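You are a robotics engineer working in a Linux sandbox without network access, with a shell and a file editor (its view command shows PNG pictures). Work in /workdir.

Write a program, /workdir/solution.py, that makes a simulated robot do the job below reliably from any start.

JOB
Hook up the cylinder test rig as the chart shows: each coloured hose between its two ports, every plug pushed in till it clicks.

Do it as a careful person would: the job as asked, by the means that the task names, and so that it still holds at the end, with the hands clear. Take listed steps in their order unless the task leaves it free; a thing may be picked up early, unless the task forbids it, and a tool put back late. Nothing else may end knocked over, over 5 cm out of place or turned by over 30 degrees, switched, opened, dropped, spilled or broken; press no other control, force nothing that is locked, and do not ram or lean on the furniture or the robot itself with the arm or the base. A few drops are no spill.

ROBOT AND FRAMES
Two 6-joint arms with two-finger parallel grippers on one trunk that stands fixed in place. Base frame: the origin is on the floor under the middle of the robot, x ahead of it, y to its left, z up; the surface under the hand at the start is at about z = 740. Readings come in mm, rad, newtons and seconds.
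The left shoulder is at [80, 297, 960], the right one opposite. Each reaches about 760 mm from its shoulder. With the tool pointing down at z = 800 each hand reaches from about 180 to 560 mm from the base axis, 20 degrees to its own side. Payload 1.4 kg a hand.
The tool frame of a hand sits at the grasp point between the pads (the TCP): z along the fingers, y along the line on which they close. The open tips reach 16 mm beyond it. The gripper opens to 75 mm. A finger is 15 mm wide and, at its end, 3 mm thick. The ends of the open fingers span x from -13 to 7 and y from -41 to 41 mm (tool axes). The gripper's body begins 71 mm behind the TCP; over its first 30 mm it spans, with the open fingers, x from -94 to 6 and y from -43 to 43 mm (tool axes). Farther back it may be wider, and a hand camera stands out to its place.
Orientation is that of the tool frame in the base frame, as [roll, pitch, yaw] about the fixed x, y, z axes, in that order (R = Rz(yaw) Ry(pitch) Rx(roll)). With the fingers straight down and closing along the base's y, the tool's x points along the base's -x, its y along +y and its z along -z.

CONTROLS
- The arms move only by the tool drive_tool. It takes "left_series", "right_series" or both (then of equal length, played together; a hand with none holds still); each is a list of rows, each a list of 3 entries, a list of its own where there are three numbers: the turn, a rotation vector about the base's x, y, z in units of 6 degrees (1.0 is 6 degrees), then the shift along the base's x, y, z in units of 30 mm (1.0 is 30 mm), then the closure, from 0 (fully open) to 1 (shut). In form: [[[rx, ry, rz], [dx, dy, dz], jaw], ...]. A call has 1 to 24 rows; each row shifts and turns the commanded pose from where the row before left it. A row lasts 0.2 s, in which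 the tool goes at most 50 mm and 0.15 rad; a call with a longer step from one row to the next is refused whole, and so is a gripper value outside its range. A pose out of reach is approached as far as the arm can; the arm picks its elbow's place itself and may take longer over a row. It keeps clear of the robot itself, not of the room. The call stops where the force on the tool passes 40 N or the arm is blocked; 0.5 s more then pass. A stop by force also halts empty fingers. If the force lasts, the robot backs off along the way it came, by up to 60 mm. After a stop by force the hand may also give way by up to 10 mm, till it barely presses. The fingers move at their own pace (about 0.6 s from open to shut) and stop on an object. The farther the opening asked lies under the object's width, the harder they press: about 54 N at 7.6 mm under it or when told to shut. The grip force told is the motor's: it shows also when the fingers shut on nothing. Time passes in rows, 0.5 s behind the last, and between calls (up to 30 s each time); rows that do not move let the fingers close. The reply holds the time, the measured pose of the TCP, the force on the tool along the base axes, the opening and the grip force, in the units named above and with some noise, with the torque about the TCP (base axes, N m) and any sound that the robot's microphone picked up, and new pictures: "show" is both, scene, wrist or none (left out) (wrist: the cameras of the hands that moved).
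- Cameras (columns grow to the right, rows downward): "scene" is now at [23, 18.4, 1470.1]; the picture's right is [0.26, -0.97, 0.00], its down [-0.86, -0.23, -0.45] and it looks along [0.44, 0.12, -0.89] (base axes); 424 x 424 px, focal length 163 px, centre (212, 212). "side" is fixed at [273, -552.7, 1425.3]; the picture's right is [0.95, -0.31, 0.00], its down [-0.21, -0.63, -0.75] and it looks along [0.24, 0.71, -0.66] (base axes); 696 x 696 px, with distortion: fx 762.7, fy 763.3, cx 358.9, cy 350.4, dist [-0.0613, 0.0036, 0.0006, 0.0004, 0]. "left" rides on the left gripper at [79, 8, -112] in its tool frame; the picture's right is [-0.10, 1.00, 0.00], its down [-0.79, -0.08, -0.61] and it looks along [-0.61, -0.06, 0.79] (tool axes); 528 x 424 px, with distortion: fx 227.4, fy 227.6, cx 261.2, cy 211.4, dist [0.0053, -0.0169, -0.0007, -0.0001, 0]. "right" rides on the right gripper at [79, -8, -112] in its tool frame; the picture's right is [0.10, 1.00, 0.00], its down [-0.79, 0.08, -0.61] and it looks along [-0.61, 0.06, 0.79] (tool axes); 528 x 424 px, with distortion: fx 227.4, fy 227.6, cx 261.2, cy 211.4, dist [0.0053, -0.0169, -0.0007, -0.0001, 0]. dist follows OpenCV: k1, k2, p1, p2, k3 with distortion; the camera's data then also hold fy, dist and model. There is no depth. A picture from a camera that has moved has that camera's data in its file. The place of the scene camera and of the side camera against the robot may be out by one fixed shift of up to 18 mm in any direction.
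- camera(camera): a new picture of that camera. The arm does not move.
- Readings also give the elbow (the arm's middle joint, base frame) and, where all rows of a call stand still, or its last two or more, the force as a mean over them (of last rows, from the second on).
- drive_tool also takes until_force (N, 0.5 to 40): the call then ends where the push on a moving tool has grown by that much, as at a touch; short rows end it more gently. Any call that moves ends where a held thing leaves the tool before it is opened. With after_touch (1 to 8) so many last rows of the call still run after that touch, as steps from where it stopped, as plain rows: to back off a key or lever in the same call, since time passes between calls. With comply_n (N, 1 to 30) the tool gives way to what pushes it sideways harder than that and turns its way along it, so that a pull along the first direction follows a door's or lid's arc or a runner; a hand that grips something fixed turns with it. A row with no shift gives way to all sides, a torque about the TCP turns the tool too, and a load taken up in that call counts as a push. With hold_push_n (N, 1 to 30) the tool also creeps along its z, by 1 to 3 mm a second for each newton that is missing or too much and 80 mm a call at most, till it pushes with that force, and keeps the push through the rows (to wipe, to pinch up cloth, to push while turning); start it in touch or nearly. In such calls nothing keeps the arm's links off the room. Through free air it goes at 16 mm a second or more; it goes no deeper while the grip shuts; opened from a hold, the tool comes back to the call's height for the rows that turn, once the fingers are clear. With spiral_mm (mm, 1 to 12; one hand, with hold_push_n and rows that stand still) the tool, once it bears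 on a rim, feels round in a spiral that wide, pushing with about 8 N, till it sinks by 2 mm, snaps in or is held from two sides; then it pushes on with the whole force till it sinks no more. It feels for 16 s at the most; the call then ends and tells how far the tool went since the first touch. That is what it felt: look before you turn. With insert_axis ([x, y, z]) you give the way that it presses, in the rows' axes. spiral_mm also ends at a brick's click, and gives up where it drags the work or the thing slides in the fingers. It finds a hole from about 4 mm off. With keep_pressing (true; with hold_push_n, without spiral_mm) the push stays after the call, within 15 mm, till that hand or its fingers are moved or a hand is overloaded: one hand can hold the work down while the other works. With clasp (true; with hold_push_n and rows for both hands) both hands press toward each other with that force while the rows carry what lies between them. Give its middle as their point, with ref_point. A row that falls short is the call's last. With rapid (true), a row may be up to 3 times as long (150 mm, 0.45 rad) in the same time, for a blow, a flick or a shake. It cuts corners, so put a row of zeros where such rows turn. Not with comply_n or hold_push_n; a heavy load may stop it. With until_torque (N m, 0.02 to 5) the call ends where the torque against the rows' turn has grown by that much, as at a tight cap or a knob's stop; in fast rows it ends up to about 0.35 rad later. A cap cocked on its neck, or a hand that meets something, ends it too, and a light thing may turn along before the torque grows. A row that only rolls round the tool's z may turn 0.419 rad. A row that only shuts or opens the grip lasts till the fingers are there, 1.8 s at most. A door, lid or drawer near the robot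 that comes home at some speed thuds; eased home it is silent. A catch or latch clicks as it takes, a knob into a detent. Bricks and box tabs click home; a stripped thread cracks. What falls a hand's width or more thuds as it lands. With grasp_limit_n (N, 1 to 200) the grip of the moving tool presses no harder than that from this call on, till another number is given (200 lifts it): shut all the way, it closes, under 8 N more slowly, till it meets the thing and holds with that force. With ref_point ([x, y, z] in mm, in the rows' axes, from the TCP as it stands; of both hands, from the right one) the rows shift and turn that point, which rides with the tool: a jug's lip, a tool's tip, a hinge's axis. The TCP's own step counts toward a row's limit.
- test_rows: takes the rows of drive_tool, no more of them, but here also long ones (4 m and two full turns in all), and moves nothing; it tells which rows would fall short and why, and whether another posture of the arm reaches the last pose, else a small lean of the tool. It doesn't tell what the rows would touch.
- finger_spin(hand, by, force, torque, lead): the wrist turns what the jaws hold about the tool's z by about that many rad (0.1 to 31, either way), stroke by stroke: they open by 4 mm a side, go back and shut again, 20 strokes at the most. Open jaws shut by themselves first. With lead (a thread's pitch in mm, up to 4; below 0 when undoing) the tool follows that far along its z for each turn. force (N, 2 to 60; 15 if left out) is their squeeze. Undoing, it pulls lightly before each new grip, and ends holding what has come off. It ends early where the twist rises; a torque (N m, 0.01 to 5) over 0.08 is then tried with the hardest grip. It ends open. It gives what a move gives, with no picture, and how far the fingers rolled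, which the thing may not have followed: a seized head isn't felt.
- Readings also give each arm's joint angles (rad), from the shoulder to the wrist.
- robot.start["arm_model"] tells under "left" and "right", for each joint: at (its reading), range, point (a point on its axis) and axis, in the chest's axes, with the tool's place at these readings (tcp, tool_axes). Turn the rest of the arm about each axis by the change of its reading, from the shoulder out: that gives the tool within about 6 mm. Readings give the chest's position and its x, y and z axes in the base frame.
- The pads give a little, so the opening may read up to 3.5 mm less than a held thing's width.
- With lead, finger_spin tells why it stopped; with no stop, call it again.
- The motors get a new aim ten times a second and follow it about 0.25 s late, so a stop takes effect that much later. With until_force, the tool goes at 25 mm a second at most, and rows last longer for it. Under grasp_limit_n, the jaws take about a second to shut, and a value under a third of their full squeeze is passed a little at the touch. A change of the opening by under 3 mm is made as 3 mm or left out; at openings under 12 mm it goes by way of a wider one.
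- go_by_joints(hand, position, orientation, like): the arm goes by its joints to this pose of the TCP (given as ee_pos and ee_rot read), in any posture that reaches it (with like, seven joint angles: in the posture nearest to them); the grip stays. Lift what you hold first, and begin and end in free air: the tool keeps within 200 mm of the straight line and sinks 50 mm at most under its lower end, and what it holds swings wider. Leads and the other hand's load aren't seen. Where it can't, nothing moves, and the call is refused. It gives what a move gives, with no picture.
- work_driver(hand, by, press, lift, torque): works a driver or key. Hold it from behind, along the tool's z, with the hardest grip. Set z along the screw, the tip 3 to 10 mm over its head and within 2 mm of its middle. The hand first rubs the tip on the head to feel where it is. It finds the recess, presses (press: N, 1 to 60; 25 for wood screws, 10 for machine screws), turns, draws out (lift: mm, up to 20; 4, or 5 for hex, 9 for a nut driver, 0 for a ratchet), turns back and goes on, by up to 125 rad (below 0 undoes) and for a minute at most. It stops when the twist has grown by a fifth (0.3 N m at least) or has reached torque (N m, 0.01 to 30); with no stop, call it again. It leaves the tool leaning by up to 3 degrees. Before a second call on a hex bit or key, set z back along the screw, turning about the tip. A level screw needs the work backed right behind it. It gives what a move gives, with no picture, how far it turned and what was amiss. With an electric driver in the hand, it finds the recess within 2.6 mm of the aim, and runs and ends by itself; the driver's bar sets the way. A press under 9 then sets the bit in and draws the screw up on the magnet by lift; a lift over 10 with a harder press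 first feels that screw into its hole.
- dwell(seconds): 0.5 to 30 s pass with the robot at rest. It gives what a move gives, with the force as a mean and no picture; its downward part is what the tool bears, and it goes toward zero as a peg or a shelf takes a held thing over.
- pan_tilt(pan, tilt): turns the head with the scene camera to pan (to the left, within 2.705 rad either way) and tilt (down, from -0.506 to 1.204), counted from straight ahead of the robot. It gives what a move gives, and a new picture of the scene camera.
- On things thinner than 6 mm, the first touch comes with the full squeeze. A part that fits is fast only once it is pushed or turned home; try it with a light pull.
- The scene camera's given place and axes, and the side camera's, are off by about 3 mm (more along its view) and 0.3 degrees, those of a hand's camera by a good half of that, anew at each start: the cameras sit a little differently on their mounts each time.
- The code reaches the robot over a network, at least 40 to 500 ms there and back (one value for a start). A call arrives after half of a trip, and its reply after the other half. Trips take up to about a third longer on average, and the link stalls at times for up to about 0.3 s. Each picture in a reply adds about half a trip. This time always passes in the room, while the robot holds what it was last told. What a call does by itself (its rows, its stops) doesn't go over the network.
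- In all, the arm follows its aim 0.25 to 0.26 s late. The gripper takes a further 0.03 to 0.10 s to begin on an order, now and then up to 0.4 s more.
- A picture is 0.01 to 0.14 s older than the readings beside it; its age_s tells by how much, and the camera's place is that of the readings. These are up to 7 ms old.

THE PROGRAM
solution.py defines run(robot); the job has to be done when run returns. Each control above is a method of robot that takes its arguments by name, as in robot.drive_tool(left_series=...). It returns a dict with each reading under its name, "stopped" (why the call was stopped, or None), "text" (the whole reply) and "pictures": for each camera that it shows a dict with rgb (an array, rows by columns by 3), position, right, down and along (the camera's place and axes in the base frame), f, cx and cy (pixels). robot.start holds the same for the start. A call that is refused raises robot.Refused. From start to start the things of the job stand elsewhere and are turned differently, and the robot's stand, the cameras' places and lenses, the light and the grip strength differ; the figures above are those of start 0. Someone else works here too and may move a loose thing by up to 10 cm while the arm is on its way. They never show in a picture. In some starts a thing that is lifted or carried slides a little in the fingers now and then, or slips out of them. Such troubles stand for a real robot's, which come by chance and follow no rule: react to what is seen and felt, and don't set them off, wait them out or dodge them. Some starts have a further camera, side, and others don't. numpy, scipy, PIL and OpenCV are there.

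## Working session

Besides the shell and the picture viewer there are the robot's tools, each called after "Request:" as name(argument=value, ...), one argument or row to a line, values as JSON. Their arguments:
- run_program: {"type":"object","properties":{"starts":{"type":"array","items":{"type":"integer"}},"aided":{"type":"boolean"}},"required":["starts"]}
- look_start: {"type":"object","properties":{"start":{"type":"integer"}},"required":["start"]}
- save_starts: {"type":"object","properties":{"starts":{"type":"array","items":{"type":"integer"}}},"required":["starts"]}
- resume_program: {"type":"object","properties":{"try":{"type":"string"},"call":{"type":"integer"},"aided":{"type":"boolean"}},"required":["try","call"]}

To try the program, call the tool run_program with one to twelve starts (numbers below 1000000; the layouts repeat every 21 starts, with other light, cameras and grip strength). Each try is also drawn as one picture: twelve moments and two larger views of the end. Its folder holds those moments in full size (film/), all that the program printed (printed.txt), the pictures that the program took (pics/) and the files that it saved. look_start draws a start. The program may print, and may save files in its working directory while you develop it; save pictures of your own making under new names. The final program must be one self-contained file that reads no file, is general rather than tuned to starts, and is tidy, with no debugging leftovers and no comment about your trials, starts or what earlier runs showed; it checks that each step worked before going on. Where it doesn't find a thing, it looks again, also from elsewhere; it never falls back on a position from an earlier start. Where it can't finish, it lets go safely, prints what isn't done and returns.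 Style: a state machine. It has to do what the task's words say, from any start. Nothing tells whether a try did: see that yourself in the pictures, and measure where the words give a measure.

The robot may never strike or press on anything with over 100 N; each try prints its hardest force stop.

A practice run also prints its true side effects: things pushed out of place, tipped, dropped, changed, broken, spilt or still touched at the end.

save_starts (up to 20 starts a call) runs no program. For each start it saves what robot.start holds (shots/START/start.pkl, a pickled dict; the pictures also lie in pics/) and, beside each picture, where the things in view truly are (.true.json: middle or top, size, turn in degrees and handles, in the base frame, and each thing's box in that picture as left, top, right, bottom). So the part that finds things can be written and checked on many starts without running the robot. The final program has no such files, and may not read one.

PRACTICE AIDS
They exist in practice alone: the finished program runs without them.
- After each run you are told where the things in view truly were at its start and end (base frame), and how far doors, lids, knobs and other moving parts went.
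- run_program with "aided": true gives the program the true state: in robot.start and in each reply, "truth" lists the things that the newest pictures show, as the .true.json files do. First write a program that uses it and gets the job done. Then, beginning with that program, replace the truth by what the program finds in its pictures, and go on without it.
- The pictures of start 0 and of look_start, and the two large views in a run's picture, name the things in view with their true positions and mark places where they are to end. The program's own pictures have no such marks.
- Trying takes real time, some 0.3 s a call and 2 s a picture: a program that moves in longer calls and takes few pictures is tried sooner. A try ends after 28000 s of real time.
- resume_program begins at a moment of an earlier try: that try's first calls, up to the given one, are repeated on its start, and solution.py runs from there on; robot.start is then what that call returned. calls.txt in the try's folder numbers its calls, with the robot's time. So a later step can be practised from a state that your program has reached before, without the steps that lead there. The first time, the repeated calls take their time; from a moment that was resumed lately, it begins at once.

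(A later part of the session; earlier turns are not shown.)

```bash
cd /workdir/src; cat p5_plan.py
```

```text
# ---------------------------------------------------------------- choosing where and how to grip

SOLIDS = np.vstack([BLOCKS, ROUND_PARTS, np.stack([PORT_ROW - [0, 9, 9], PORT_ROW + [-PORT_X, 9, 9]], 1),
                    [[[-200, -600, 0], [0, -338, 40]]]])    # the last: the things of the next work place
HOVER = 32.0


@dataclass
class Grasp:
    """A way to take a hose or a plug, and where to carry it."""
    arm: Arm
    hose: Hose
    spot: np.ndarray    # what is taken: x, y, z, yaw, tilt
    is_plug: bool
    askew: float        # the hand's yaw less the spot's
    pitch: float
    roll: float
    opening: float
    cost: float
    route: list = ()    # the spots that it is carried through, each with its height over them

    def pose_at(self, spot, askew, roll):
        """The hand's pose with a spot between the pads and the lower fingertip on the table."""
        yaw, sin, cos = spot[3] + askew, np.sin(self.pitch), np.cos(self.pitch)
        ahead = 16 * sin + (3.5 if self.is_plug else -1)
        depth = max(7 * sin + 13 * cos, 16 * cos - 5 * sin)
        middle = SLEEVE_RADIUS if self.is_plug else HOSE_RADIUS
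        above = depth + ((self.opening / 2 + 3) * abs(np.sin(roll)) - middle) / np.cos(roll)
        yaw = wrap(yaw + 0.6 * self.arm.side) - 0.6 * self.arm.side
        return raised(np.r_[np.r_[spot[:2], middle] - ahead * heading(yaw), yaw, self.pitch, roll], above)

    def pose(self, height=0):
        return raised(self.pose_at(self.spot, self.askew, self.roll), height)

    def approach(self):
        return np.array([self.pose(height) for height in (0, 15, HOVER, 70)])

    def carry(self):
        """The hand's poses along the route."""
        return [raised(self.pose_at(spot, self.askew, self.roll * max(1 - step / 4, 0)), height)
                for step, (spot, height) in enumerate(self.route)]


class Obstacles:
    """The rig and the hoses other than the one at hand."""

    def __init__(self, hoses, at_hand):
        others = [hose.balls() for hose in hoses if hose is not at_hand and hose.line is not None]
        self.balls = np.vstack(others + [[[1000, 0, 0, 0]]])
        self.tree = cKDTree(self.balls[:, :3])

    def room(self, poses, opening):
        """The least room that the hand has at these poses: from solid things, and from hoses."""
        local = hand_points(opening)
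        points = (poses[:, None, :3] + local @ tool_axes(poses).swapaxes(-1, -2)).reshape(-1, 3)
        solid = norm(np.maximum(np.maximum(SOLIDS[:, 0] - points[:, None], points[:, None] - SOLIDS[:, 1]), 0)).min(1)
        distance, nearest = self.tree.query(points)
        return (solid - np.tile(0.05 * (16 - local[:, 2]), len(poses))).min(), (distance - self.balls[nearest, 3]).min()

    def best(self, grasps, limit):
        """The cheapest feasible grasp, counting in its want of room, or None if all cost more than the limit."""
        best, feasible = None, []
        for arm, opening in {(grasp.arm, grasp.opening) for grasp in grasps}:
            alike = [grasp for grasp in grasps if (grasp.arm, grasp.opening) == (arm, opening) and grasp.cost < limit]
            poses = np.array([[*grasp.approach(), *grasp.carry(), *arm.overhead(grasp.pose())] for grasp in alike])
            if alike:
                reached = arm.reaches(poses.reshape(-1, 6), opening).reshape(len(alike), -1).all(1)
                feasible += [grasp for grasp, ok in zip(alike, reached) if ok]
        for grasp in sorted(feasible, key=lambda g: g.cost):
            if grasp.cost >= limit:
                break
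            solid, hoses = self.room(np.array([*grasp.approach(), *grasp.carry()]), grasp.opening)
            grasp.cost += 3 * max(5 - solid, 0) + 4 * max(5 - hoses, 0) + 30 * (hoses < 0)
            if solid > 1.5 and grasp.cost < limit:
                best, limit = grasp, grasp.cost
        return best


def port_pose(arm, pitch, port):
    """The pose of a hand that has put a plug into this port, leaning as little as its reach allows, or None."""
    for roll in np.array([0, 6, 12, 18, 24]) * -arm.side:
        at = raised(np.r_[PORTS[port] - [SLEEVE_HALF + 16 * np.sin(pitch) + 3.5, 0, 0], 0, pitch, roll * DEG], 8)
        if arm.reaches(np.array([at + [12, -8 * arm.side, 0, 0, 0, 0], at - [40, 0, 0, 0, 0, 0], raised(at, 60)])).all():
            return at
    return None


def plug_grasps(arm, hose, plug):
    """Ways to take a hose's next plug from this place so that it can be put into its port."""
    pitches = [pitch for pitch in (33, 39, 45) if port_pose(arm, pitch * DEG, hose.ports[hose.seated]) is not None]
    return [Grasp(arm, hose, plug, True, askew * DEG, pitch * DEG, roll * DEG, opening,
                  0.5 * abs(roll) + 0.4 * (pitch - 33) + 0.8 * (28 - opening) + abs(askew))
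            for pitch, roll, opening, askew
            in product(pitches, (0, -7, 7, -14, 14, -21, 21), (28, 24, 21), (0, -8, 8, -15, 15))
            if opening > 20 + 0.4 * abs(askew)]


def hose_grasps(arms, hose, cost, route, is_plug):
    """Ways to take a hose at the first spot of a route."""
    pitch, openings = (30, (28, 21)) if is_plug else (17, (22, 14))
    return [Grasp(arm, hose, route[0][0], is_plug, flip * DEG, pitch * DEG, roll * DEG, opening,
                  cost + 0.7 * abs(roll) + 0.5 * (openings[0] - opening) + 2 * (arm.side != hose.side), route)
            for arm, flip, roll, opening in product(arms, (0, 180), (0, -7, 7, -14, 14, -20, 20), openings)]


# ---------------------------------------------------------------- choosing where a hose is to lie

DRAG_HEIGHT, DRAG_STEPS = 32.0, 6
WORK_Y = (-305.0, 340.0)
EDGE_X = -250.0    # nothing is laid nearer to the table's edge


def trailing(start, end, far):
    """The ways from the hand to the far end of a hose, while the hand takes it from start to end."""
    length, ways = np.abs(far - start), []
    for share in np.linspace(0, 1, DRAG_STEPS):
        hand = start + share * (end - start)
        ways.append(unit(far - hand))
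        far = hand + length * ways[-1]
    return np.array(np.broadcast_arrays(*ways))


def under_loops(hoses):
    """Places all over the part of the table that lies under these hoses once they are plugged."""
    places = [np.array([1000j])]
    for hose in hoses:
        middle = flat(hose.seat(0) + hose.seat(1)) / 2
        places += [middle + share * (flat(hose.loop())[::7] - middle) for share in (0.5, 1)]
    return np.concatenate(places)


def crowding(place, way, tracks):
    zone = place[..., None] + way[..., None] * np.array([20, 0, -25])
    return sum(ramp(apart(zone, track), 42, 20) for track in tracks)


def awkwardness(arm, place, way, tracks, loops):
    """How hard it would be to take plugs at these places that point these ways: 0 if easy, from 1 on impossible."""
    hand, reached = place - 12 * way, 0
    for back, more in ((0, 0), (14, 8 * DEG)):
        yaw = wrap(np.angle(way) + 0.6 * arm.side) - 0.6 * arm.side
        poses = np.broadcast_arrays(hand.real - back, hand.imag, 15, yaw + more * np.sign(yaw), 33 * DEG, 0)
        reached = reached + arm.reaches(np.stack(poses, -1)) / 2
    zone = place[..., None] + way[..., None] * np.array([15, -20, -55])
    return (1 - reached + ramp(place.real, -60, -35) + ramp(place.real, EDGE_X - 10, EDGE_X - 50)
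            + crowding(place, way, tracks) + ramp(apart(zone, loops), 55, 25))


class Outlook:
    """What stands in the way of plugging the hoses that are left, in their order, and which drag would help most."""
    WEIGHTS = (1.0, 0.35, 0.3, 0.25)

    def __init__(self, arms, hoses, left, at_hand):
        self.arms, self.left, self.at_hand = arms, left, at_hand    # at_hand: whether the next plug can be taken
        self.plugged = [hose for hose in hoses if hose.seated == 2]
        self.tracks = {hose: hose.track() for hose in left}
        self.present = self.total(self.tracks, None)

    def trouble(self, hose, tracks, dragged):
        """For one hose, when those before it are plugged and those after it lie along these tracks."""
        rank, arm, track = self.left.index(hose), self.arms[hose.side], tracks[hose]
        later, loops = self.left[rank + 1:], under_loops(self.plugged + self.left[:rank])
        others, first, second = [tracks[other] for other in later], track[..., 1], track[..., -2]
        best, best_way = hose.landing(np.array(hose.slant))
        if hose.seated:
            return crowding(second, unit(track[-1] - second), others) + crowding(best, best_way, others)
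        taking = awkwardness(arm, first, unit(track[..., 0] - first), others, loops)
        if rank == 0 and hose is not dragged:
            taking = 0 if self.at_hand else 1 + taking
        seat = flat(hose.seat())
        place, way = hose.landing(np.minimum(hose.slant_of(trailing(first, seat, second)[-1]), hose.sliding_slant))
        swept = second[..., None] + np.linspace(0, 1, 9) * (place - second)[..., None]
        total = taking + np.minimum(awkwardness(arm, place, way, others, loops),
                                    0.5 + awkwardness(arm, best, best_way, others, loops))
        for other in later:
            on_top = not hose.covers(other) if other is dragged else other.covers(hose)
            total = total + 0.8 * on_top * ramp(apart(track, tracks[other]), 28, 12)
            total = total + 0.7 * ramp(apart(swept, tracks[other]), 25, 12)
        return total + (np.abs(first - (seat - 50 + 65j * hose.side)) + np.abs(second - best)) / 900

    def total(self, tracks, dragged):
        return sum(weight * self.trouble(hose, tracks, dragged) for weight, hose in zip(self.WEIGHTS, self.left))

    def drags(self, hose):
        """Ways to drag a loose hose by a spot near one of its ends: each with its cost, its route, and if by a plug."""
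        track, loops, drags = self.tracks[hose], under_loops(self.plugged), []
        edge = max(EDGE_X, PLATFORM[1, 0] + 45 - self.arms[hose.side].fit[6])
        grid = (np.arange(-55, edge, -18)[:, None] + 1j * np.arange(*WORK_Y, 20)).ravel()
        grid = grid[apart(grid[:, None], loops) > 35]
        for end, from_end in product((0, -1), (0, 55, 75, 100, 130, 160, 200)):
            if from_end > 0.55 * hose.length:
                continue
            spot = spot_on(hose.line[::1 + 2 * end], (from_end + 18) // 3) if from_end else hose.plugs[end]
            grip, far = flat(spot), flat(hose.plugs[~end])
            targets = grid[(np.abs(grid - grip) > 28) & (np.abs(grid - grip) < 230)]
            turns = trailing(grip, targets, far) / unit(far - grip)
            tracks = targets[:, None] + turns[-1][:, None] * (track - grip)
            ends, ends_now = tracks[:, [1, -2]], track[[1, -2]]
            kept = ((ends.real > np.minimum(edge, ends_now.real - 5)) & (ends.real < np.maximum(-40, ends_now.real + 3))
                    & (ends.imag > np.minimum(WORK_Y[0], ends_now.imag - 5))
                    & (ends.imag < np.maximum(WORK_Y[1], ends_now.imag + 5))).all(1)
            if not kept.any():
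                continue
            targets, turns = targets[kept], turns[:, kept]
            costs = 40 * (self.total({**self.tracks, hose: tracks[kept]}, hose) - self.present)
            costs += np.abs(targets - grip) / 50 + 8 * (from_end / 130) ** 2
            costs += sum(14 * ramp(gaps(spot, other.line), 260, 120) for other in self.left if other.covers(hose))
            for _ in range(3):
                best = costs.argmin()
                places = np.linspace(grip, targets[best], DRAG_STEPS)
                route = [(np.array([place.real, place.imag, spot[2], spot[3] + np.angle(swing), 0]), DRAG_HEIGHT)
                         for place, swing in zip(places, turns[:, best])]
                drags.append((costs[best], hose, route + [(route[-1][0], 2)], from_end == 0))
                costs[np.abs(targets - targets[best]) < 30] = np.inf
        return drags


def swings(arms, hose, slant):
    """Ways to push a hose whose first plug is home aside with shut fingers, till the second lies at this slant."""
    sense = np.sign(slant - hose.slant_of(flat(hose.plugs[1][:3] - hose.seat())))
    bent, pushes = hose.arch(hose.free_plug(slant)), []
    for share, height in product(np.arange(0.45, 0.81, 0.05), (5, 11)):
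        start, end = (spot_on(line, int(share * len(line))) for line in (hose.line, bent))
        aside, onward = (np.r_[heading(spot[3] + sense * hose.side * np.pi / 2), 0, 0] for spot in (start, end))
        lag = 0.2 * (0.92 - share) * hose.length * (slant + sense * hose.slant)    # of the free end behind the fingers
        route = [(spot, height) for spot in (*np.linspace(start - 26 * aside, end + (lag - 7) * onward, 4), end - 14 * onward)]
        cost = 40 * abs(share - 0.7) + (height - 5) * 8 * ramp(share, 0.5, 0.8)
        pushes += [Grasp(arm, hose, route[0][0], False, (flip + askew) * DEG, 17 * DEG, 0, 0, cost + 0.2 * abs(askew), route)
                   for arm, flip, askew in product(arms, (0, 180), (0, -25, 25))]
    return pushes
```

```bash
cd /workdir/src; cat p6_job.py p7_dev.py; cat build.py; cat ../w/lg.sh
```

```text
# ---------------------------------------------------------------- handling hoses and plugs

# Where to try around a port's middle (Y, Z) when the plug does not go in.
SEARCH = [(0, 0), (0, -2), (0, 2), (2, 0), (-2, 0), (0, 0), (0, -4), (0, 4)]
FORCES = (5, 10, 15, 19, 22, 25, 28, 30)
FEELING_FORCE = 15    # takes a plug up to the latch
GIVE = 0.3            # mm for each newton: how far the arm bends beyond what its readings show


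def take(grasp, obstacles):
    """Looks once more at what is to be taken, and takes it."""
    arm, colour = grasp.arm, grasp.hose.colour
    say('TAKE', arm.name, colour, 'plug' if grasp.is_plug else 'hose', deg(grasp.pose()), grasp.opening, 'askew %.0f cost %.0f' % (grasp.askew / DEG, grasp.cost), np.array(obstacles.room(grasp.approach(), grasp.opening)))  # dev
    arm.opening = grasp.opening
    arm.travel(grasp.pose(HOVER))
    view = arm.look()
    found = find_plug(view, colour, grasp.spot, 21) if grasp.is_plug else find_hose(view, colour, grasp.spot)
    if found is None or norm(found[:2] - grasp.spot[:2]) > 19:
        raise Failed(f'the {colour} hose is not where it was')
    say('   found', deg(found - grasp.spot), 'drift', view.drift)  # dev

    # This view is too flat to tell well how far ahead the thing lies.
    shift, ahead = (found[:3] - view.drift - grasp.spot[:3]) * [1, 1, 0], heading(found[3])
    grasp.spot = np.r_[grasp.spot[:3] + shift - 0.65 * (shift @ ahead) * ahead, found[3], 0]
    if obstacles.room(grasp.approach(), grasp.opening)[0] <= 0 or not arm.reaches(grasp.approach(), grasp.opening, -2).all():
        raise Failed(f'no room to take the {colour} hose')
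    arm.move(grasp.pose(20))
    arm.settle(1.5)
    unloaded = np.clip(arm.force[2], -1, 2)
    arm.move(grasp.pose(6), step=15)
    arm.settle(1.5)
    arm.touch_table(unloaded, 4 if grasp.is_plug else 4.5 + 20 * abs(np.sin(grasp.roll)))
    arm.set_opening(0)
    say('   grip', arm.width, 'dz %.1f' % (arm.pose()[2] - grasp.pose()[2]), 'F', arm.force)  # dev
    if not holds(grasp):
        raise Failed(f'missed the {colour} hose')


def holds(grasp):
    return 10.5 < grasp.arm.width < 16.5 if grasp.is_plug else 1.5 < grasp.arm.width < 8.5


def let_go(arm):
    arm.set_opening(NARROW)
    arm.move(*arm.overhead(arm.goal), step=25)


class HeldPlug:
    """A plug in the fingers."""

    def __init__(self, grasp):
        self.arm, self.colour = grasp.arm, grasp.hose.colour
        self.depths, self.snapped, self.relief = [], False, np.zeros(3)
        taken = np.r_[self.arm.pose()[:2], grasp.pose()[2:]]    # the table sets the height better than the readings
        self.middle = tool_axes(taken).T @ (np.r_[grasp.spot[:2], SLEEVE_RADIUS] - taken[:3]) * [1, 0, 1]
        self.axis = tool_axes(pose(0, 0, 0, 0, grasp.pitch / DEG)).T @ [1, 0, 0]
        self.tip = self.middle + TIP * self.axis
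        say('   in hand', tool_axes(pose(0, 0, 0, 0, grasp.pitch / DEG)) @ self.middle)  # dev

    def tip_place(self):
        tcp, axes, _ = self.arm.tool()
        return tcp + axes @ self.tip

    def hand_for(self, tip, angles):
        return np.r_[tip - tool_axes(np.r_[tip, angles]) @ self.tip, angles]

    def sight(self):
        """Finds the tip by a picture that shows the sleeve and the rig together; gives the line of sight to it."""
        view = self.arm.look()
        axis, up = view.tool @ self.axis, view.tool @ np.cross(self.axis, [0, 1, 0])
        certainty = np.diag(np.array([6.0, 6.0, 6.0, 0.02, 0.02]) ** -2)
        certainty[:3, :3] += np.outer(up - 0.7 * axis, up - 0.7 * axis) / 0.1 ** 2    # the picture tells no distance
        guess = np.r_[view.tcp + view.tool @ self.middle, yaw_of(axis), np.arcsin(axis[2])]
        plug, quality = fit_plug(view, self.colour, guess, certainty, (8, 5, 3, 2, 2))
        say('   held', deg(plug), 'moved', deg(plug - guess), 'quality %.2f' % quality, 'drift', view.drift)  # dev
        self.arm.reply['view']['held'] = (self.colour, plug)  # dev
        if quality < 0.25:
            raise Failed(f'the {self.colour} plug is not seen in the fingers')
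        tcp, axes, _ = self.arm.tool()
        self.middle = view.tool.T @ (plug[:3] - view.tcp)
        tip = plug[:3] + TIP * plug_axes(plug)[:, 0]
        self.tip = axes.T @ (tip - tcp)
        return (tip - view.place) / (tip - view.place)[0]

    def depth(self):
        return self.tip_place()[0] - PORT_X + GIVE * self.arm.force[0]

    def press(self, aim, force, rows=2):
        """Pushes along the port's axis, or pulls, and gives way to what the port presses sideways."""
        arm = self.arm
        self.relief = (self.relief + 0.5 * arm.force * [0, 1, 1]) * (force > FORCES[0])
        hand = self.hand_for(np.r_[PORT_X + self.depth() + np.sign(force), aim[1:]], arm.goal[3:])
        try:
            arm.press(hand, self.tip_place(), self.relief + [force, 0, 0], rows)
        finally:
            self.snapped |= 'snap' in arm.reply['text']
            say('   press', force, 'depth %.1f' % self.depth(), 'tip', self.tip_place() - aim, deg(arm.pose())[3:], 'F', arm.force, 'rel', self.relief[1:], *[l for l in arm.reply['text'].split('\n') if 'heard' in l])  # dev

    def enter(self, aim, angles):
        """Leads the tip into the hole along the line of sight, so that a misjudged distance does no harm."""
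        arm = self.arm
        arm.move(self.hand_for(aim - [11, 0, -2], angles), step=10)
        sight = self.sight()
        for depth in (-7, -4.5, -2, 0, 2, 4):
            arm.steer(aim + depth * sight, self.tip)
            if depth > -4 and self.tip_place()[0] < aim[0] + depth - 1.3:
                break
        arm.start_over()
        say('   aim', 'tip', self.tip_place() - aim, sight)  # dev

    def push_home(self, aim):
        """Pushes harder and harder till it snaps, unless the tip stands no deeper than at an earlier miss."""
        with suppress(Failed):
            for force in FORCES:
                self.press(aim, force)
                if force == FEELING_FORCE:
                    self.depths.append(self.depth())
                if self.snapped or force == FEELING_FORCE and self.depths[-1] < min(self.depths[:-1], default=-99) + 3.5:
                    break
        self.press(aim, 0, 5)

    def is_fast(self, aim):
        """Tries a plug that has snapped with a light pull."""
        home = self.depth()
        self.press(aim, -4, 3)
        pulled = self.depth()
        self.press(aim, 0)
        return pulled > home - 4

    def plug_into(self, port, angles):
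        for y, z in SEARCH:
            say('   try', port, y, z)  # dev
            aim, self.snapped = PORTS[port] + [0, y, z], False
            self.enter(aim, angles)
            self.push_home(aim)
            if self.snapped and self.is_fast(aim):
                return
        raise Failed(f'the {self.colour} plug does not go into port {port}')


# ---------------------------------------------------------------- the job

PATIENCE = 8    # failures after which a hose is given up


class Job:
    """The state machine: each state does its step and gives the next state."""

    def __init__(self, robot):
        self.arms = {arm.side: arm for arm in (Arm(robot, 'left'), Arm(robot, 'right'))}
        self.hoses, self.hose, self.grasp = chart(), None, None
        self.mishaps = 0    # since the last step that worked
        self.moves = 0      # of hoses, since the last plug went in

    def calibrate(self):
        for side, arm in self.arms.items():
            self.arms[-side].park()
            for y, x, pitch in ((60, -150, 42), (0, -110, 45), (130, -130, 38), (-40, -90, 40)):
                arm.travel(pose(x, side * y, TRAVEL_Z, 0, pitch))
                try:
                    arm.look()
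                    break
                except Failed:
                    continue
            else:
                raise Failed('the rig is not found')
            arm.goal = arm.pose()
            for x, y, z, yaw, pitch, roll in ((-120, -30, 110, 25, 25, 0), (-110, 150, 80, 50, 30, 0),
                                              (-90, 60, 80, 0, 33, -15), (-130, 120, 80, -85, 25, 0)):
                there = pose(x, side * y, z, side * yaw, pitch, side * roll)
                if arm.reaches(there):
                    arm.move(there)
                    arm.look()
        return self.survey

    def survey(self):
        """Looks at the table from above with both hands; after a failure, from somewhat other places."""
        views = []
        for side, arm in sorted(self.arms.items(), key=lambda item: item[0] * item[1].goal[1]):
            x, y = np.random.uniform([-15, -20], [20, 50]) if self.mishaps else (0, 0)
            places = np.array([pose(x - 205, side * (y + out), z, 0, pitch)
                               for pitch in (5, 12) for z in (190, 170) for out in (150, 190)])
            arm.opening = NARROW
            arm.travel(places[arm.reaches(places).argmax()])
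            views.append(arm.look())
        maps = top_view(views)
        for hose in self.hoses:
            if hose.seated < 2:
                hose.locate(maps[hose.colour], views)
                say('  ', hose.colour, hose.seated, *([] if hose.line is None else (3 * len(hose.line), deg(hose.plugs[0])[[0, 1, 3]], deg(hose.plugs[1])[[0, 1, 3]])))  # dev
        LOG[-1]['survey'] = [(h.colour, h.seated, h.line, h.plugs) for h in self.hoses]  # dev
        return self.choose

    def choose(self):
        """Picks the hose to work on, and the next thing to do for it."""
        left = [hose for hose in self.hoses if hose.seated < 2 and hose.failures < PATIENCE]
        if not left:
            return self.finish
        hose = self.hose = left[0]
        if not hose.found():
            raise Failed(f'the {hose.colour} hose is not found')
        say('CHOOSE', hose.colour, hose.seated, 'slant %.0f dist %.0f' % (hose.slant_of(flat(hose.plugs[1][:3] - hose.seat())) / DEG, norm((hose.plugs[1][:3] - hose.seat())[:2])))  # dev
        left = [other for other in left if other.found()]
        plug = self.best(plug_grasps(self.arms[hose.side], hose, hose.plugs[hose.seated]))
        if plug and (hose.seated or self.moves >= 6):
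            self.grasp = plug
        elif self.moves >= 10:
            self.grasp, self.moves = None, 6
        elif hose.seated:
            plans = (self.plan_swing, lambda: self.plan_drag(left, False))
            self.grasp = plans[self.moves % 3 == 2]() or plans[self.moves % 3 != 2]()
        else:
            self.grasp = self.plan_drag(left, plug is not None) or plug
        if not self.grasp:
            raise Failed(f'no way to take the {hose.colour} hose')
        say('   plan', 'plug' if self.grasp is plug else 'move', self.grasp.hose.colour, deg(self.grasp.spot)[[0, 1, 3]], [deg(s)[[0, 1, 3]] for s, _ in self.grasp.route[-1:]], 'cost %.0f' % self.grasp.cost)  # dev
        return self.plug if self.grasp is plug else self.swing if self.grasp.hose.seated else self.drag

    def best(self, grasps, limit=45):
        """The best of these grasps of one hose; the more has failed, the more the choice is varied."""
        if not grasps:
            return None
        for grasp in grasps:
            grasp.cost += np.random.uniform(-4, 4) * self.mishaps
        return Obstacles(self.hoses, grasps[0].hose).best(grasps, limit + 6 * self.mishaps)

    def plan_drag(self, left, at_hand):
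        """The drag of a loose hose that helps most; one that helps little only if the next plug can't be taken."""
        outlook, best, limit = Outlook(self.arms, self.hoses, left, at_hand), None, -14 if at_hand else 40
        drags = [drag for hose in left if not hose.seated for drag in outlook.drags(hose)]
        say('   outlook', at_hand, ['%s %.1f' % (h.colour[0], outlook.trouble(h, outlook.tracks, None)) for h in left])  # dev
        for cost, hose, route, is_plug in sorted(drags, key=lambda drag: drag[0]):
            if cost < limit:
                grasp = self.best(hose_grasps(self.arms.values(), hose, cost, route, is_plug), limit)
                if grasp and grasp.cost < limit:
                    best, limit = grasp, grasp.cost
        return best

    def plan_swing(self):
        """A grasp that bends the half plugged hose till its second plug lies where it is easiest to take."""
        hose, arm = self.hose, self.arms[self.hose.side]
        slants = hose.slant + np.arange(2, -21, -2) * DEG
        slants = slants[np.abs(slants - hose.slant_of(flat(hose.plugs[1][:3] - hose.seat()))) > 4 * DEG]
        tracks = [other.track() for other in self.hoses if not other.seated and other.found()]
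        costs = awkwardness(arm, *hose.landing(slants), tracks, under_loops([h for h in self.hoses if h.seated == 2]))
        for slant in slants[np.argsort(costs + np.abs(slants - hose.slant))[:3]]:
            if self.best(plug_grasps(arm, hose, hose.free_plug(slant)), 30):
                return self.best(swings(self.arms.values(), hose, slant), 60)
        return None

    def take(self):
        self.arms[-self.grasp.arm.side].park()
        take(self.grasp, Obstacles(self.hoses, self.grasp.hose))

    def swing(self):
        """Pushes the half plugged hose aside."""
        grasp, arm = self.grasp, self.grasp.arm
        self.arms[-arm.side].park()
        self.moves += 1
        start, *way = grasp.carry()
        arm.opening = grasp.opening
        arm.travel(raised(start, 20))
        arm.settle(2.0)
        arm.move(start, *way, step=10)
        peek(arm)  # dev
        arm.move(*arm.overhead(arm.goal), step=25)
        return self.survey

    def drag(self):
        """Drags a loose hose along the planned route."""
        grasp, arm = self.grasp, self.grasp.arm
        self.take()
        self.moves += 1
        above = max(arm.pose()[2] - grasp.pose()[2], 0)
        *way, end = grasp.carry()
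        arm.move(raised(arm.goal, 12), *way, step=20)
        peek(arm)  # dev
        if not holds(grasp):
            raise Failed(f'the {grasp.hose.colour} hose slipped')
        arm.move(raised(end, above), step=14)
        let_go(arm)
        self.mishaps = 0
        return self.survey

    def plug(self):
        """Takes the hose's next plug, brings it before its port over the other hoses, and pushes it home."""
        hose, grasp = self.hose, self.grasp
        arm, port = grasp.arm, hose.ports[hose.seated]
        self.take()
        held, angles = HeldPlug(grasp), port_pose(arm, grasp.pitch, port)[3:]
        rise = np.clip(norm(grasp.spot[:3] - PORTS[port]) / 2 - 40, 0, 36)
        before = held.hand_for(PORTS[port] - [13, 0, -3], angles)
        lifted, over = raised(arm.goal, 33 + rise), before + [-rise / 2, 0, rise + 4, 0, 0, 0]
        over[3] += 0.25 * (lifted[3] - over[3]) * (1 - hose.seated)    # turned late, it pushes the free end out less
        way = [raised(arm.goal, 3), lifted, (lifted + over) / 2 + [0, -25 * hose.side * hose.seated, 0, 0, 0, 0], over, before]
        arm.move(*way, step=12)
        peek(arm)  # dev
        if not holds(grasp):
            raise Failed(f'the {hose.colour} plug slipped')
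        try:
            held.plug_into(port, angles)
        except Failed:
            arm.move(*way[::-1], step=15)
            raise
        hose.seated += 1
        if hose.seated == 2:
            hose.line = hose.loop()
        let_go(arm)
        self.mishaps = self.moves = 0
        return self.survey

    def recover(self):
        """Lets go of whatever is held, and starts afresh with a look."""
        self.mishaps += 1
        if self.hose:
            self.hose.failures += 1
        for arm in self.arms.values():
            if arm.opening == 0:
                let_go(arm)
        return self.survey if self.hose else self.finish

    def finish(self):
        for arm in self.arms.values():
            arm.park()
        for hose in self.hoses:
            for port in hose.ports[hose.seated:]:
                print(f'Not done: the {hose.colour} hose is not plugged into port {port}.')
        return None


def run(robot):
    return dev_run(robot)  # dev
    job = Job(robot)
    state = job.calibrate
    while state:
        try:
            state = state()
        except Failed as failure:
            print(failure)
            state = job.recover



RESUME = None  # dev
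SCRIPT = None  # dev
UNTIL = lambda job, n: n > 1500  # dev
class Counted:  # dev
    def __init__(self, robot): self.r, self.start, self.Refused, self.n = robot, robot.start, robot.Refused, 0  # dev
    def __getattr__(self, k):  # dev
        def f(**a):  # dev
            self.n += 1  # dev
            r = getattr(self.r, k)(**a); r['n'] = self.n; return r  # dev
        return f  # dev
    def __reduce__(self): return (int, (0,))  # dev
def dumps(o):  # dev
    import io; f = io.BytesIO(); p = pickle.Pickler(f)  # dev
    p.persistent_id = lambda x: x.__name__ if isinstance(x, type) and x.__module__ == Job.__module__ else None  # dev
    p.dump(o); return f.getvalue()  # dev
def loads(b):  # dev
    import io  # dev
    class U(pickle.Unpickler):  # dev
        def persistent_load(self, n): return globals()[n]  # dev
    return U(io.BytesIO(b)).load()  # dev
Arm.__getstate__ = lambda self: {k: v for k, v in self.__dict__.items() if k != 'reply'}  # dev
def peek(arm):  # dev
    r = arm.robot.camera(camera='side' if 'side' in arm.robot.start['pictures'] else 'scene')  # dev
    return r.get('truth')  # dev
def dev_run(robot):  # dev
    import time, traceback  # dev
    robot = Counted(robot)  # dev
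    if RESUME:  # dev
        st = pickle.load(open('/workdir/runs/%s/states.pkl' % RESUME[0], 'rb')); robot.start = st['start']; robot.n = RESUME[1]  # dev
        name, job = loads(st[RESUME[1]]); state = getattr(job, name)  # dev
        for a in job.arms.values(): a.robot = robot  # dev
    else:  # dev
        job = Job(robot); state = job.calibrate  # dev
    states = {'start': robot.start}  # dev
    try:  # dev
        if SCRIPT: state = SCRIPT(job)  # dev
        while state:  # dev
            say('STATE', state.__name__, 'call', robot.n, 'cpu %.0f' % time.process_time(), 't %.0f' % (LOG[-1]['time_s'] if LOG else 0), time.strftime('%H:%M:%S'))  # dev
            states[robot.n] = dumps((state.__name__, job))  # dev
            if UNTIL(job, robot.n): break  # dev
            try: state = state()  # dev
            except Failed as failure: say('FAILED', failure); state = job.recover  # dev
        peek(job.arms[1])  # dev
    finally:  # dev
        for r in LOG: r.pop('pictures', None)  # dev
        pickle.dump([robot.start] + LOG, open('log.pkl', 'wb')); pickle.dump(states, open('states.pkl', 'wb'))  # dev

#!/usr/bin/env python3
"""build.py [extra files]: dev build into ../solution.py and lib.py; build.py final: stripped build"""
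import sys,glob,re,os
os.chdir(os.path.dirname(os.path.abspath(__file__)))
src=''.join(open(f).read() for f in sorted(glob.glob('p[0-9]_*.py')))
open('lib.py','w').write(src)
if sys.argv[1:]==['final']:
    src=''.join(l for l in src.splitlines(True) if not l.rstrip().endswith('# dev'))
    src=re.sub(r'\n{4,}','\n\n\n',src).rstrip()+'\n'
else: src+=''.join(open(f).read() for f in sys.argv[1:])
open('../solution.py','w').write(src)
#!/bin/bash
# brief log
f=$(ls -d /workdir/runs/$1*|head -1)/out.txt
grep -vE '^(left|right) move|^  view|^   plug |^   press|^   in hand|STATE (survey|choose)' $f | sed -E 's/ +/ /g; s/\[ /[/g; s/\. / /g; s/\.\]/]/g' | cut -c1-${2:-150}
```

```bash
cd /workdir/src; ./build.py; tail -c 300 ../solution.py; ls ../runs | tail -5
```

```text
cept Failed as failure: say('FAILED', failure); state = job.recover  # dev
        peek(job.arms[1])  # dev
    finally:  # dev
        for r in LOG: r.pop('pictures', None)  # dev
        pickle.dump([robot.start] + LOG, open('log.pkl', 'wb')); pickle.dump(states, open('states.pkl', 'wb'))  # dev

019_start7
020_start7
021_start13
021_start4
021_start7
```

Request:
run_program(
  starts=[0,4,7,9,13,20],
)

```text
start 0: the program ran to its end; ended at 1184 s after 660 calls; force stops 0; side effects: none; picture: runs/022_start0/film.png
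truly, at the start (base frame, mm): red air hose middle [399.0, 262.0, 748.0]; red hose plug middle [338.0, 406.0, 747.0], turned -158.0 degrees; red hose plug middle [454.0, 116.0, 748.0], turned 22.0 degrees; yellow air hose middle [423.0, 89.0, 744.0]; yellow hose plug middle [349.0, 226.0, 747.0], turned -146.0 degrees; yellow hose plug middle [475.0, -57.0, 747.0], turned 15.0 degrees; green air hose middle [248.0, 41.0, 744.0]; green hose plug middle [235.0, 197.0, 747.0], turned -178.0 degrees; green hose plug middle [260.0, -114.0, 747.0], turned 5.0 degrees; blue air hose middle [378.0, 49.0, 746.0]; blue hose plug middle [462.0, 247.0, 748.0], turned -33.0 degrees; blue hose plug middle [368.0, -168.0, 748.0], turned -171.0 degrees; teal mailer right inner wall middle [333.0, 506.0, 741.0], turned to 0.0 degrees (shut 90.0, open 0.0); steel tyre middle [403.0, -270.0, 752.0], turned -90.0 degrees; teal mailer right wall top middle [333.0, 535.0, 741.0], turned to 0.0 degrees (shut 90.0, open 0.0); teal mailer right outer wall middle [333.0, 565.0, 741.0], turned to -0.0 degrees (shut 90.0, open 0.0)
truly, at the end (base frame, mm): red air hose middle [384.0, 317.0, 778.0]; red hose plug middle [469.0, 360.0, 782.0], turned 89.0 degrees; red hose plug middle [469.0, 280.0, 782.0], turned 90.0 degrees; yellow air hose middle [385.0, 182.0, 778.0]; yellow hose plug middle [469.0, 225.0, 782.0], turned -89.0 degrees; yellow hose plug middle [469.0, 145.0, 782.0], turned -90.0 degrees; green air hose middle [384.0, 15.0, 774.0]; green hose plug middle [469.0, 49.0, 782.0], turned 90.0 degrees; green hose plug middle [469.0, -31.0, 782.0], turned 89.0 degrees; blue air hose middle [366.0, -10.0, 763.0]; blue hose plug middle [469.0, 97.0, 782.0], turned 107.0 degrees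; blue hose plug middle [469.0, -131.0, 782.0], turned -89.0 degrees; teal mailer right wall top middle [333.0, 535.0, 741.0], turned to 0.0 degrees (shut 90.0, open 0.0); teal mailer right inner wall middle [333.0, 506.0, 741.0], turned to 0.0 degrees (shut 90.0, open 0.0); teal mailer right outer wall middle [333.0, 565.0, 741.0], turned to -0.0 degrees (shut 90.0, open 0.0); teal mailer right front ear middle [251.0, 570.0, 741.0], turned to -0.0 degrees (shut 90.0, open 0.0)
truly, parts that move: teal mailer right inner wall turns from 90 (shut) to 0 (open) degrees: 0 at the start, 0 to 0 on the way, 0 at the end; teal mailer right wall top turns from 90 (shut) to 0 (open) degrees: 0 at the start, 0 to 0 on the way, 0 at the end; teal mailer right outer wall turns from 90 (shut) to 0 (open) degrees: -0 at the start, -0 to -0 on the way, -0 at the end; teal mailer right front ear turns from 90 (shut) to 0 (open) degrees: -0 at the start, -0 to -0 on the way, -0 at the end; teal mailer right back ear turns from 90 (shut) to 0 (open) degrees: 0 at the start, 0 to 0 on the way, 0 at the end

start 4: the program ran to its end; ended at 2294 s after 1334 calls; force stops 0; side effects: none; picture: runs/022_start4/film.png
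truly, at the start (base frame, mm): red air hose middle [234.0, 77.0, 744.0]; red hose plug middle [270.0, 229.0, 747.0], turned -13.0 degrees; red hose plug middle [199.0, -75.0, 747.0], turned -12.0 degrees; yellow air hose middle [415.0, 101.0, 744.0]; yellow hose plug middle [417.0, 256.0, 747.0], turned -1.0 degrees; yellow hose plug middle [413.0, -56.0, 747.0], turned 179.0 degrees; green air hose middle [266.0, -59.0, 744.0]; green hose plug middle [256.0, 97.0, 747.0], turned -179.0 degrees; green hose plug middle [276.0, -214.0, 747.0], turned 4.0 degrees; blue air hose middle [347.0, 66.0, 744.0]; blue hose plug middle [377.0, 285.0, 747.0], turned -8.0 degrees; blue hose plug middle [318.0, -153.0, 747.0], turned -8.0 degrees; teal mailer right inner wall middle [283.0, 456.0, 741.0], turned to 0.0 degrees (shut 90.0, open 0.0); teal mailer right wall top middle [283.0, 485.0, 741.0], turned to 0.0 degrees (shut 90.0, open 0.0); steel tyre middle [353.0, -320.0, 752.0], turned -90.0 degrees; teal mailer right outer wall middle [283.0, 515.0, 741.0], turned to -0.0 degrees (shut 90.0, open 0.0)
truly, at the end (base frame, mm): red air hose middle [307.0, 232.0, 768.0]; red hose plug middle [419.0, 310.0, 782.0], turned 91.0 degrees; red hose plug middle [297.0, 97.0, 748.0], turned 21.0 degrees; yellow air hose middle [299.0, 116.0, 755.0]; yellow hose plug middle [419.0, 175.0, 782.0], turned -95.0 degrees; yellow hose plug middle [248.0, -18.0, 748.0], turned -5.0 degrees; green air hose middle [270.0, -64.0, 758.0]; green hose plug middle [138.0, 4.0, 748.0], turned -127.0 degrees; green hose plug middle [419.0, -81.0, 782.0], turned -83.0 degrees; blue air hose middle [291.0, 98.0, 746.0]; blue hose plug middle [228.0, 309.0, 748.0], turned 15.0 degrees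; blue hose plug middle [374.0, -107.0, 748.0], turned -158.0 degrees; teal mailer right outer wall middle [283.0, 515.0, 741.0], turned to -0.0 degrees (shut 90.0, open 0.0); teal mailer right wall top middle [283.0, 485.0, 741.0], turned to 0.0 degrees (shut 90.0, open 0.0); teal mailer right inner wall middle [283.0, 456.0, 741.0], turned to 0.0 degrees (shut 90.0, open 0.0); teal mailer right back ear middle [365.0, 521.0, 741.0], turned to 0.0 degrees (shut 90.0, open 0.0)
truly, parts that move: teal mailer right inner wall turns from 90 (shut) to 0 (open) degrees: 0 at the start, 0 to 0 on the way, 0 at the end; teal mailer right wall top turns from 90 (shut) to 0 (open) degrees: 0 at the start, 0 to 0 on the way, 0 at the end; teal mailer right outer wall turns from 90 (shut) to 0 (open) degrees: -0 at the start, -0 to -0 on the way, -0 at the end; teal mailer right back ear turns from 90 (shut) to 0 (open) degrees: 0 at the start, 0 to 0 on the way, 0 at the end; teal mailer right front ear turns from 90 (shut) to 0 (open) degrees: -0 at the start, -0 to -0 on the way, -0 at the end
Not done: the green hose is not plugged into port B.
Not done: the yellow hose is not plugged into port P.
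Not done: the blue hose is not plugged into port 2.
Not done: the blue hose is not plugged into port A.
Not done: the red hose is not plugged into port IN.

start 7: the program ran to its end; ended at 2353 s after 1214 calls; force stops 0; side effects: none; picture: runs/022_start7/film.png
truly, at the start (base frame, mm): red air hose middle [472.0, 46.0, 744.0]; red hose plug middle [473.0, 202.0, 747.0], turned 0.0 degrees; red hose plug middle [472.0, -110.0, 747.0], turned 1.0 degrees; yellow air hose middle [383.0, -64.0, 744.0]; yellow hose plug middle [427.0, 85.0, 747.0], turned -17.0 degrees; yellow hose plug middle [339.0, -214.0, 747.0], turned 163.0 degrees; green air hose middle [257.0, 12.0, 744.0]; green hose plug middle [283.0, 166.0, 747.0], turned 168.0 degrees; green hose plug middle [231.0, -142.0, 747.0], turned -9.0 degrees; blue air hose middle [338.0, -61.0, 744.0]; blue hose plug middle [375.0, 157.0, 747.0], turned -10.0 degrees; blue hose plug middle [300.0, -279.0, 747.0], turned -10.0 degrees; teal mailer right inner wall middle [333.0, 406.0, 741.0], turned to 0.0 degrees (shut 90.0, open 0.0); steel tyre middle [403.0, -370.0, 752.0], turned -90.0 degrees; teal mailer right wall top middle [333.0, 435.0, 741.0], turned to 0.0 degrees (shut 90.0, open 0.0); teal mailer right outer wall middle [333.0, 465.0, 741.0], turned to -0.0 degrees (shut 90.0, open 0.0)
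truly, at the end (base frame, mm): red air hose middle [385.0, 224.0, 773.0]; red hose plug middle [469.0, 260.0, 782.0], turned -141.0 degrees; red hose plug middle [469.0, 180.0, 781.0], turned 80.0 degrees; yellow air hose middle [387.0, 81.0, 763.0]; yellow hose plug middle [468.0, 125.0, 782.0], turned 105.0 degrees; yellow hose plug middle [469.0, 44.0, 782.0], turned 88.0 degrees; green air hose middle [385.0, -84.0, 773.0]; green hose plug middle [469.0, -51.0, 782.0], turned 94.0 degrees; green hose plug middle [469.0, -131.0, 782.0], turned 86.0 degrees; blue air hose middle [369.0, -75.0, 756.0]; blue hose plug middle [342.0, 141.0, 748.0], turned 7.0 degrees; blue hose plug middle [469.0, -230.0, 782.0], turned -93.0 degrees; teal mailer right front ear middle [251.0, 470.0, 741.0], turned to -0.0 degrees (shut 90.0, open 0.0); teal mailer right outer wall middle [333.0, 465.0, 741.0], turned to -0.0 degrees (shut 90.0, open 0.0); flanged inner race middle [348.0, -450.0, 758.0], turned -90.0 degrees; teal mailer front wall middle [250.0, 585.0, 741.0], turned to 0.0 degrees (shut 90.0, open 0.0)
truly, parts that move: teal mailer right inner wall turns from 90 (shut) to 0 (open) degrees: 0 at the start, 0 to 0 on the way, 0 at the end; teal mailer right wall top turns from 90 (shut) to 0 (open) degrees: 0 at the start, 0 to 0 on the way, 0 at the end; teal mailer right outer wall turns from 90 (shut) to 0 (open) degrees: -0 at the start, -0 to -0 on the way, -0 at the end; teal mailer right front ear turns from 90 (shut) to 0 (open) degrees: -0 at the start, -0 to -0 on the way, -0 at the end; teal mailer front wall turns from 90 (shut) to 0 (open) degrees: 0 at the start, 0 to 0 on the way, 0 at the end; teal mailer right back ear turns from 90 (shut) to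 0 (open) degrees: 0 at the start, 0 to 0 on the way, 0 at the end
Not done: the blue hose is not plugged into port A.

start 9: the program ran to its end; ended at 1956 s after 974 calls; force stops 0; side effects: none; picture: runs/022_start9/film.png
truly, at the start (base frame, mm): red air hose middle [374.0, 38.0, 744.0]; red hose plug middle [359.0, 193.0, 747.0], turned 6.0 degrees; red hose plug middle [389.0, -117.0, 747.0], turned 7.0 degrees; yellow air hose middle [468.0, 58.0, 746.0]; yellow hose plug middle [476.0, 214.0, 747.0], turned 177.0 degrees; yellow hose plug middle [449.0, -96.0, 748.0], turned 8.0 degrees; green air hose middle [302.0, 15.0, 744.0]; green hose plug middle [285.0, 170.0, 747.0], turned -176.0 degrees; green hose plug middle [318.0, -140.0, 747.0], turned 6.0 degrees; blue air hose middle [462.0, -53.0, 744.0]; blue hose plug middle [410.0, 162.0, 747.0], turned 13.0 degrees; blue hose plug middle [510.0, -269.0, 747.0], turned -162.0 degrees; teal mailer right inner wall middle [383.0, 406.0, 741.0], turned to 0.0 degrees (shut 90.0, open 0.0); teal mailer right wall top middle [383.0, 435.0, 741.0], turned to 0.0 degrees (shut 90.0, open 0.0); teal mailer right front ear middle [301.0, 470.0, 741.0], turned to -0.0 degrees (shut 90.0, open 0.0); teal mailer right outer wall middle [383.0, 465.0, 741.0], turned to -0.0 degrees (shut 90.0, open 0.0)
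truly, at the end (base frame, mm): red air hose middle [435.0, 224.0, 773.0]; red hose plug middle [519.0, 260.0, 782.0], turned -98.0 degrees; red hose plug middle [519.0, 180.0, 781.0], turned 26.0 degrees; yellow air hose middle [435.0, 89.0, 775.0]; yellow hose plug middle [519.0, 125.0, 782.0], turned 94.0 degrees; yellow hose plug middle [519.0, 45.0, 782.0], turned 95.0 degrees; green air hose middle [365.0, -110.0, 762.0]; green hose plug middle [212.0, -85.0, 742.0], turned -114.0 degrees; green hose plug middle [519.0, -131.0, 782.0], turned 88.0 degrees; blue air hose middle [416.0, -110.0, 763.0]; blue hose plug middle [519.0, -3.0, 782.0], turned -94.0 degrees; blue hose plug middle [519.0, -231.0, 782.0], turned -86.0 degrees; teal mailer right front ear middle [301.0, 470.0, 741.0], turned to -0.0 degrees (shut 90.0, open 0.0); teal mailer front wall middle [300.0, 585.0, 741.0], turned to 0.0 degrees (shut 90.0, open 0.0); teal mailer right outer wall middle [383.0, 465.0, 741.0], turned to -0.0 degrees (shut 90.0, open 0.0); flanged inner race middle [398.0, -450.0, 758.0], turned -90.0 degrees
truly, parts that move: teal mailer right inner wall turns from 90 (shut) to 0 (open) degrees: 0 at the start, 0 to 0 on the way, 0 at the end; teal mailer right wall top turns from 90 (shut) to 0 (open) degrees: 0 at the start, 0 to 0 on the way, 0 at the end; teal mailer right front ear turns from 90 (shut) to 0 (open) degrees: -0 at the start, -0 to -0 on the way, -0 at the end; teal mailer right outer wall turns from 90 (shut) to 0 (open) degrees: -0 at the start, -0 to -0 on the way, -0 at the end; teal mailer front wall turns from 90 (shut) to 0 (open) degrees: 0 at the start, 0 to 0 on the way, 0 at the end; teal mailer right back ear turns from 90 (shut)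 to 0 (open) degrees: 0 at the start, 0 to 0 on the way, 0 at the end
Not done: the green hose is not plugged into port B.

start 13: the program ran to its end; ended at 812 s after 488 calls; force stops 0; side effects: none; picture: runs/022_start13/film.png
truly, at the start (base frame, mm): red air hose middle [314.0, 106.0, 744.0]; red hose plug middle [278.0, 258.0, 747.0], turned 13.0 degrees; red hose plug middle [349.0, -45.0, 747.0], turned 15.0 degrees; yellow air hose middle [454.0, 21.0, 744.0]; yellow hose plug middle [470.0, 176.0, 747.0], turned -6.0 degrees; yellow hose plug middle [438.0, -134.0, 747.0], turned 173.0 degrees; green air hose middle [242.0, 98.0, 744.0]; green hose plug middle [234.0, 254.0, 747.0], turned -179.0 degrees; green hose plug middle [250.0, -58.0, 747.0], turned 3.0 degrees; blue air hose middle [349.0, 81.0, 744.0]; blue hose plug middle [324.0, 301.0, 747.0], turned 6.0 degrees; blue hose plug middle [373.0, -138.0, 747.0], turned 6.0 degrees; teal mailer right inner wall middle [333.0, 456.0, 741.0], turned to 0.0 degrees (shut 90.0, open 0.0); steel tyre middle [403.0, -320.0, 752.0], turned -90.0 degrees; teal mailer right wall top middle [333.0, 485.0, 741.0], turned to 0.0 degrees (shut 90.0, open 0.0); teal mailer right outer wall middle [333.0, 515.0, 741.0], turned to -0.0 degrees (shut 90.0, open 0.0)
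truly, at the end (base frame, mm): red air hose middle [385.0, 274.0, 773.0]; red hose plug middle [469.0, 310.0, 782.0], turned -120.0 degrees; red hose plug middle [469.0, 230.0, 782.0], turned 79.0 degrees; yellow air hose middle [385.0, 131.0, 780.0]; yellow hose plug middle [469.0, 175.0, 782.0], turned -89.0 degrees; yellow hose plug middle [469.0, 95.0, 782.0], turned -89.0 degrees; green air hose middle [385.0, -34.0, 773.0]; green hose plug middle [469.0, -1.0, 782.0], turned 100.0 degrees; green hose plug middle [469.0, -81.0, 782.0], turned -4.0 degrees; blue air hose middle [366.0, -60.0, 763.0]; blue hose plug middle [469.0, 47.0, 782.0], turned 99.0 degrees; blue hose plug middle [469.0, -181.0, 782.0], turned -67.0 degrees; teal mailer right outer wall middle [333.0, 515.0, 741.0], turned to -0.0 degrees (shut 90.0, open 0.0); teal mailer right front ear middle [251.0, 520.0, 741.0], turned to -0.0 degrees (shut 90.0, open 0.0); teal mailer right wall top middle [333.0, 485.0, 741.0], turned to 0.0 degrees (shut 90.0, open 0.0); teal mailer right inner wall middle [333.0, 456.0, 741.0], turned to 0.0 degrees (shut 90.0, open 0.0)
truly, parts that move: teal mailer right inner wall turns from 90 (shut) to 0 (open) degrees: 0 at the start, 0 to 0 on the way, 0 at the end; teal mailer right wall top turns from 90 (shut) to 0 (open) degrees: 0 at the start, 0 to 0 on the way, 0 at the end; teal mailer right outer wall turns from 90 (shut) to 0 (open) degrees: -0 at the start, -0 to -0 on the way, -0 at the end; teal mailer right front ear turns from 90 (shut) to 0 (open) degrees: -0 at the start, -0 to -0 on the way, -0 at the end; teal mailer right back ear turns from 90 (shut) to 0 (open) degrees: 0 at the start, 0 to 0 on the way, 0 at the end

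start 20: the program ran to its end; ended at 836 s after 457 calls; force stops 3, the hardest at 50 N; side effects: none; picture: runs/022_start20/film.png
truly, at the start (base frame, mm): red air hose middle [239.0, 44.0, 744.0]; red hose plug middle [203.0, 196.0, 747.0], turned 15.0 degrees; red hose plug middle [265.0, -109.0, 747.0], turned -171.0 degrees; yellow air hose middle [391.0, -49.0, 744.0]; yellow hose plug middle [383.0, 106.0, 747.0], turned 3.0 degrees; yellow hose plug middle [399.0, -205.0, 747.0], turned -178.0 degrees; green air hose middle [237.0, -28.0, 746.0]; green hose plug middle [230.0, 128.0, 748.0], turned 21.0 degrees; green hose plug middle [251.0, -183.0, 748.0], turned -173.0 degrees; blue air hose middle [296.0, -59.0, 744.0]; blue hose plug middle [344.0, 157.0, 747.0], turned -15.0 degrees; blue hose plug middle [248.0, -275.0, 747.0], turned -14.0 degrees; steel tyre middle [353.0, -420.0, 752.0], turned -90.0 degrees; teal mailer right inner wall middle [283.0, 356.0, 741.0], turned to 0.0 degrees (shut 90.0, open 0.0); teal mailer right wall top middle [283.0, 385.0, 741.0], turned to 0.0 degrees (shut 90.0, open 0.0); hose chart middle [683.0, -159.0, 873.0], turned -100.0 degrees
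truly, at the end (base frame, mm): red air hose middle [229.0, 178.0, 744.0]; red hose plug middle [347.0, 281.0, 748.0], turned -48.0 degrees; yellow air hose middle [271.0, 49.0, 764.0]; yellow hose plug middle [419.0, 75.0, 782.0], turned -89.0 degrees; green air hose middle [335.0, -136.0, 773.0]; green hose plug middle [419.0, -101.0, 782.0], turned 91.0 degrees; green hose plug middle [419.0, -181.0, 782.0], turned 85.0 degrees; blue air hose middle [286.0, -134.0, 758.0]; blue hose plug middle [272.0, 77.0, 748.0], turned 171.0 degrees; blue hose plug middle [410.0, -279.0, 782.0], turned 85.0 degrees; flanged inner race middle [298.0, -500.0, 758.0], turned -90.0 degrees; teal mailer middle [283.0, 535.0, 741.0], turned -90.0 degrees; teal mailer back wall middle [366.0, 535.0, 741.0], turned to -0.0 degrees (shut 90.0, open 0.0); brass cage middle [398.0, -505.0, 749.0], turned -80.0 degrees; teal mailer front wall middle [200.0, 535.0, 741.0], turned to 0.0 degrees (shut 90.0, open 0.0); steel tyre middle [353.0, -420.0, 752.0], turned -90.0 degrees
truly, parts that move: teal mailer right inner wall turns from 90 (shut) to 0 (open) degrees: 0 at the start, 0 to 0 on the way, 0 at the end; teal mailer right wall top turns from 90 (shut) to 0 (open) degrees: 0 at the start, 0 to 0 on the way, 0 at the end; teal mailer back wall turns from 90 (shut) to 0 (open) degrees: -0 at the start, -0 to -0 on the way, -0 at the end; teal mailer front wall turns from 90 (shut) to 0 (open) degrees: 0 at the start, 0 to 0 on the way, 0 at the end; teal mailer right outer wall turns from 90 (shut) to 0 (open) degrees: -0 at the start, -0 to -0 on the way, -0 at the end; teal mailer right back ear turns from 90 (shut) to 0 (open) degrees: 0 at the start, 0 to 0 on the way, 0 at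 the end
Not done: the yellow hose is not plugged into port P.
Not done: the blue hose is not plugged into port 2.
Not done: the blue hose is not plugged into port A.
Not done: the red hose is not plugged into port AIR.
Not done: the red hose is not plugged into port IN.
```

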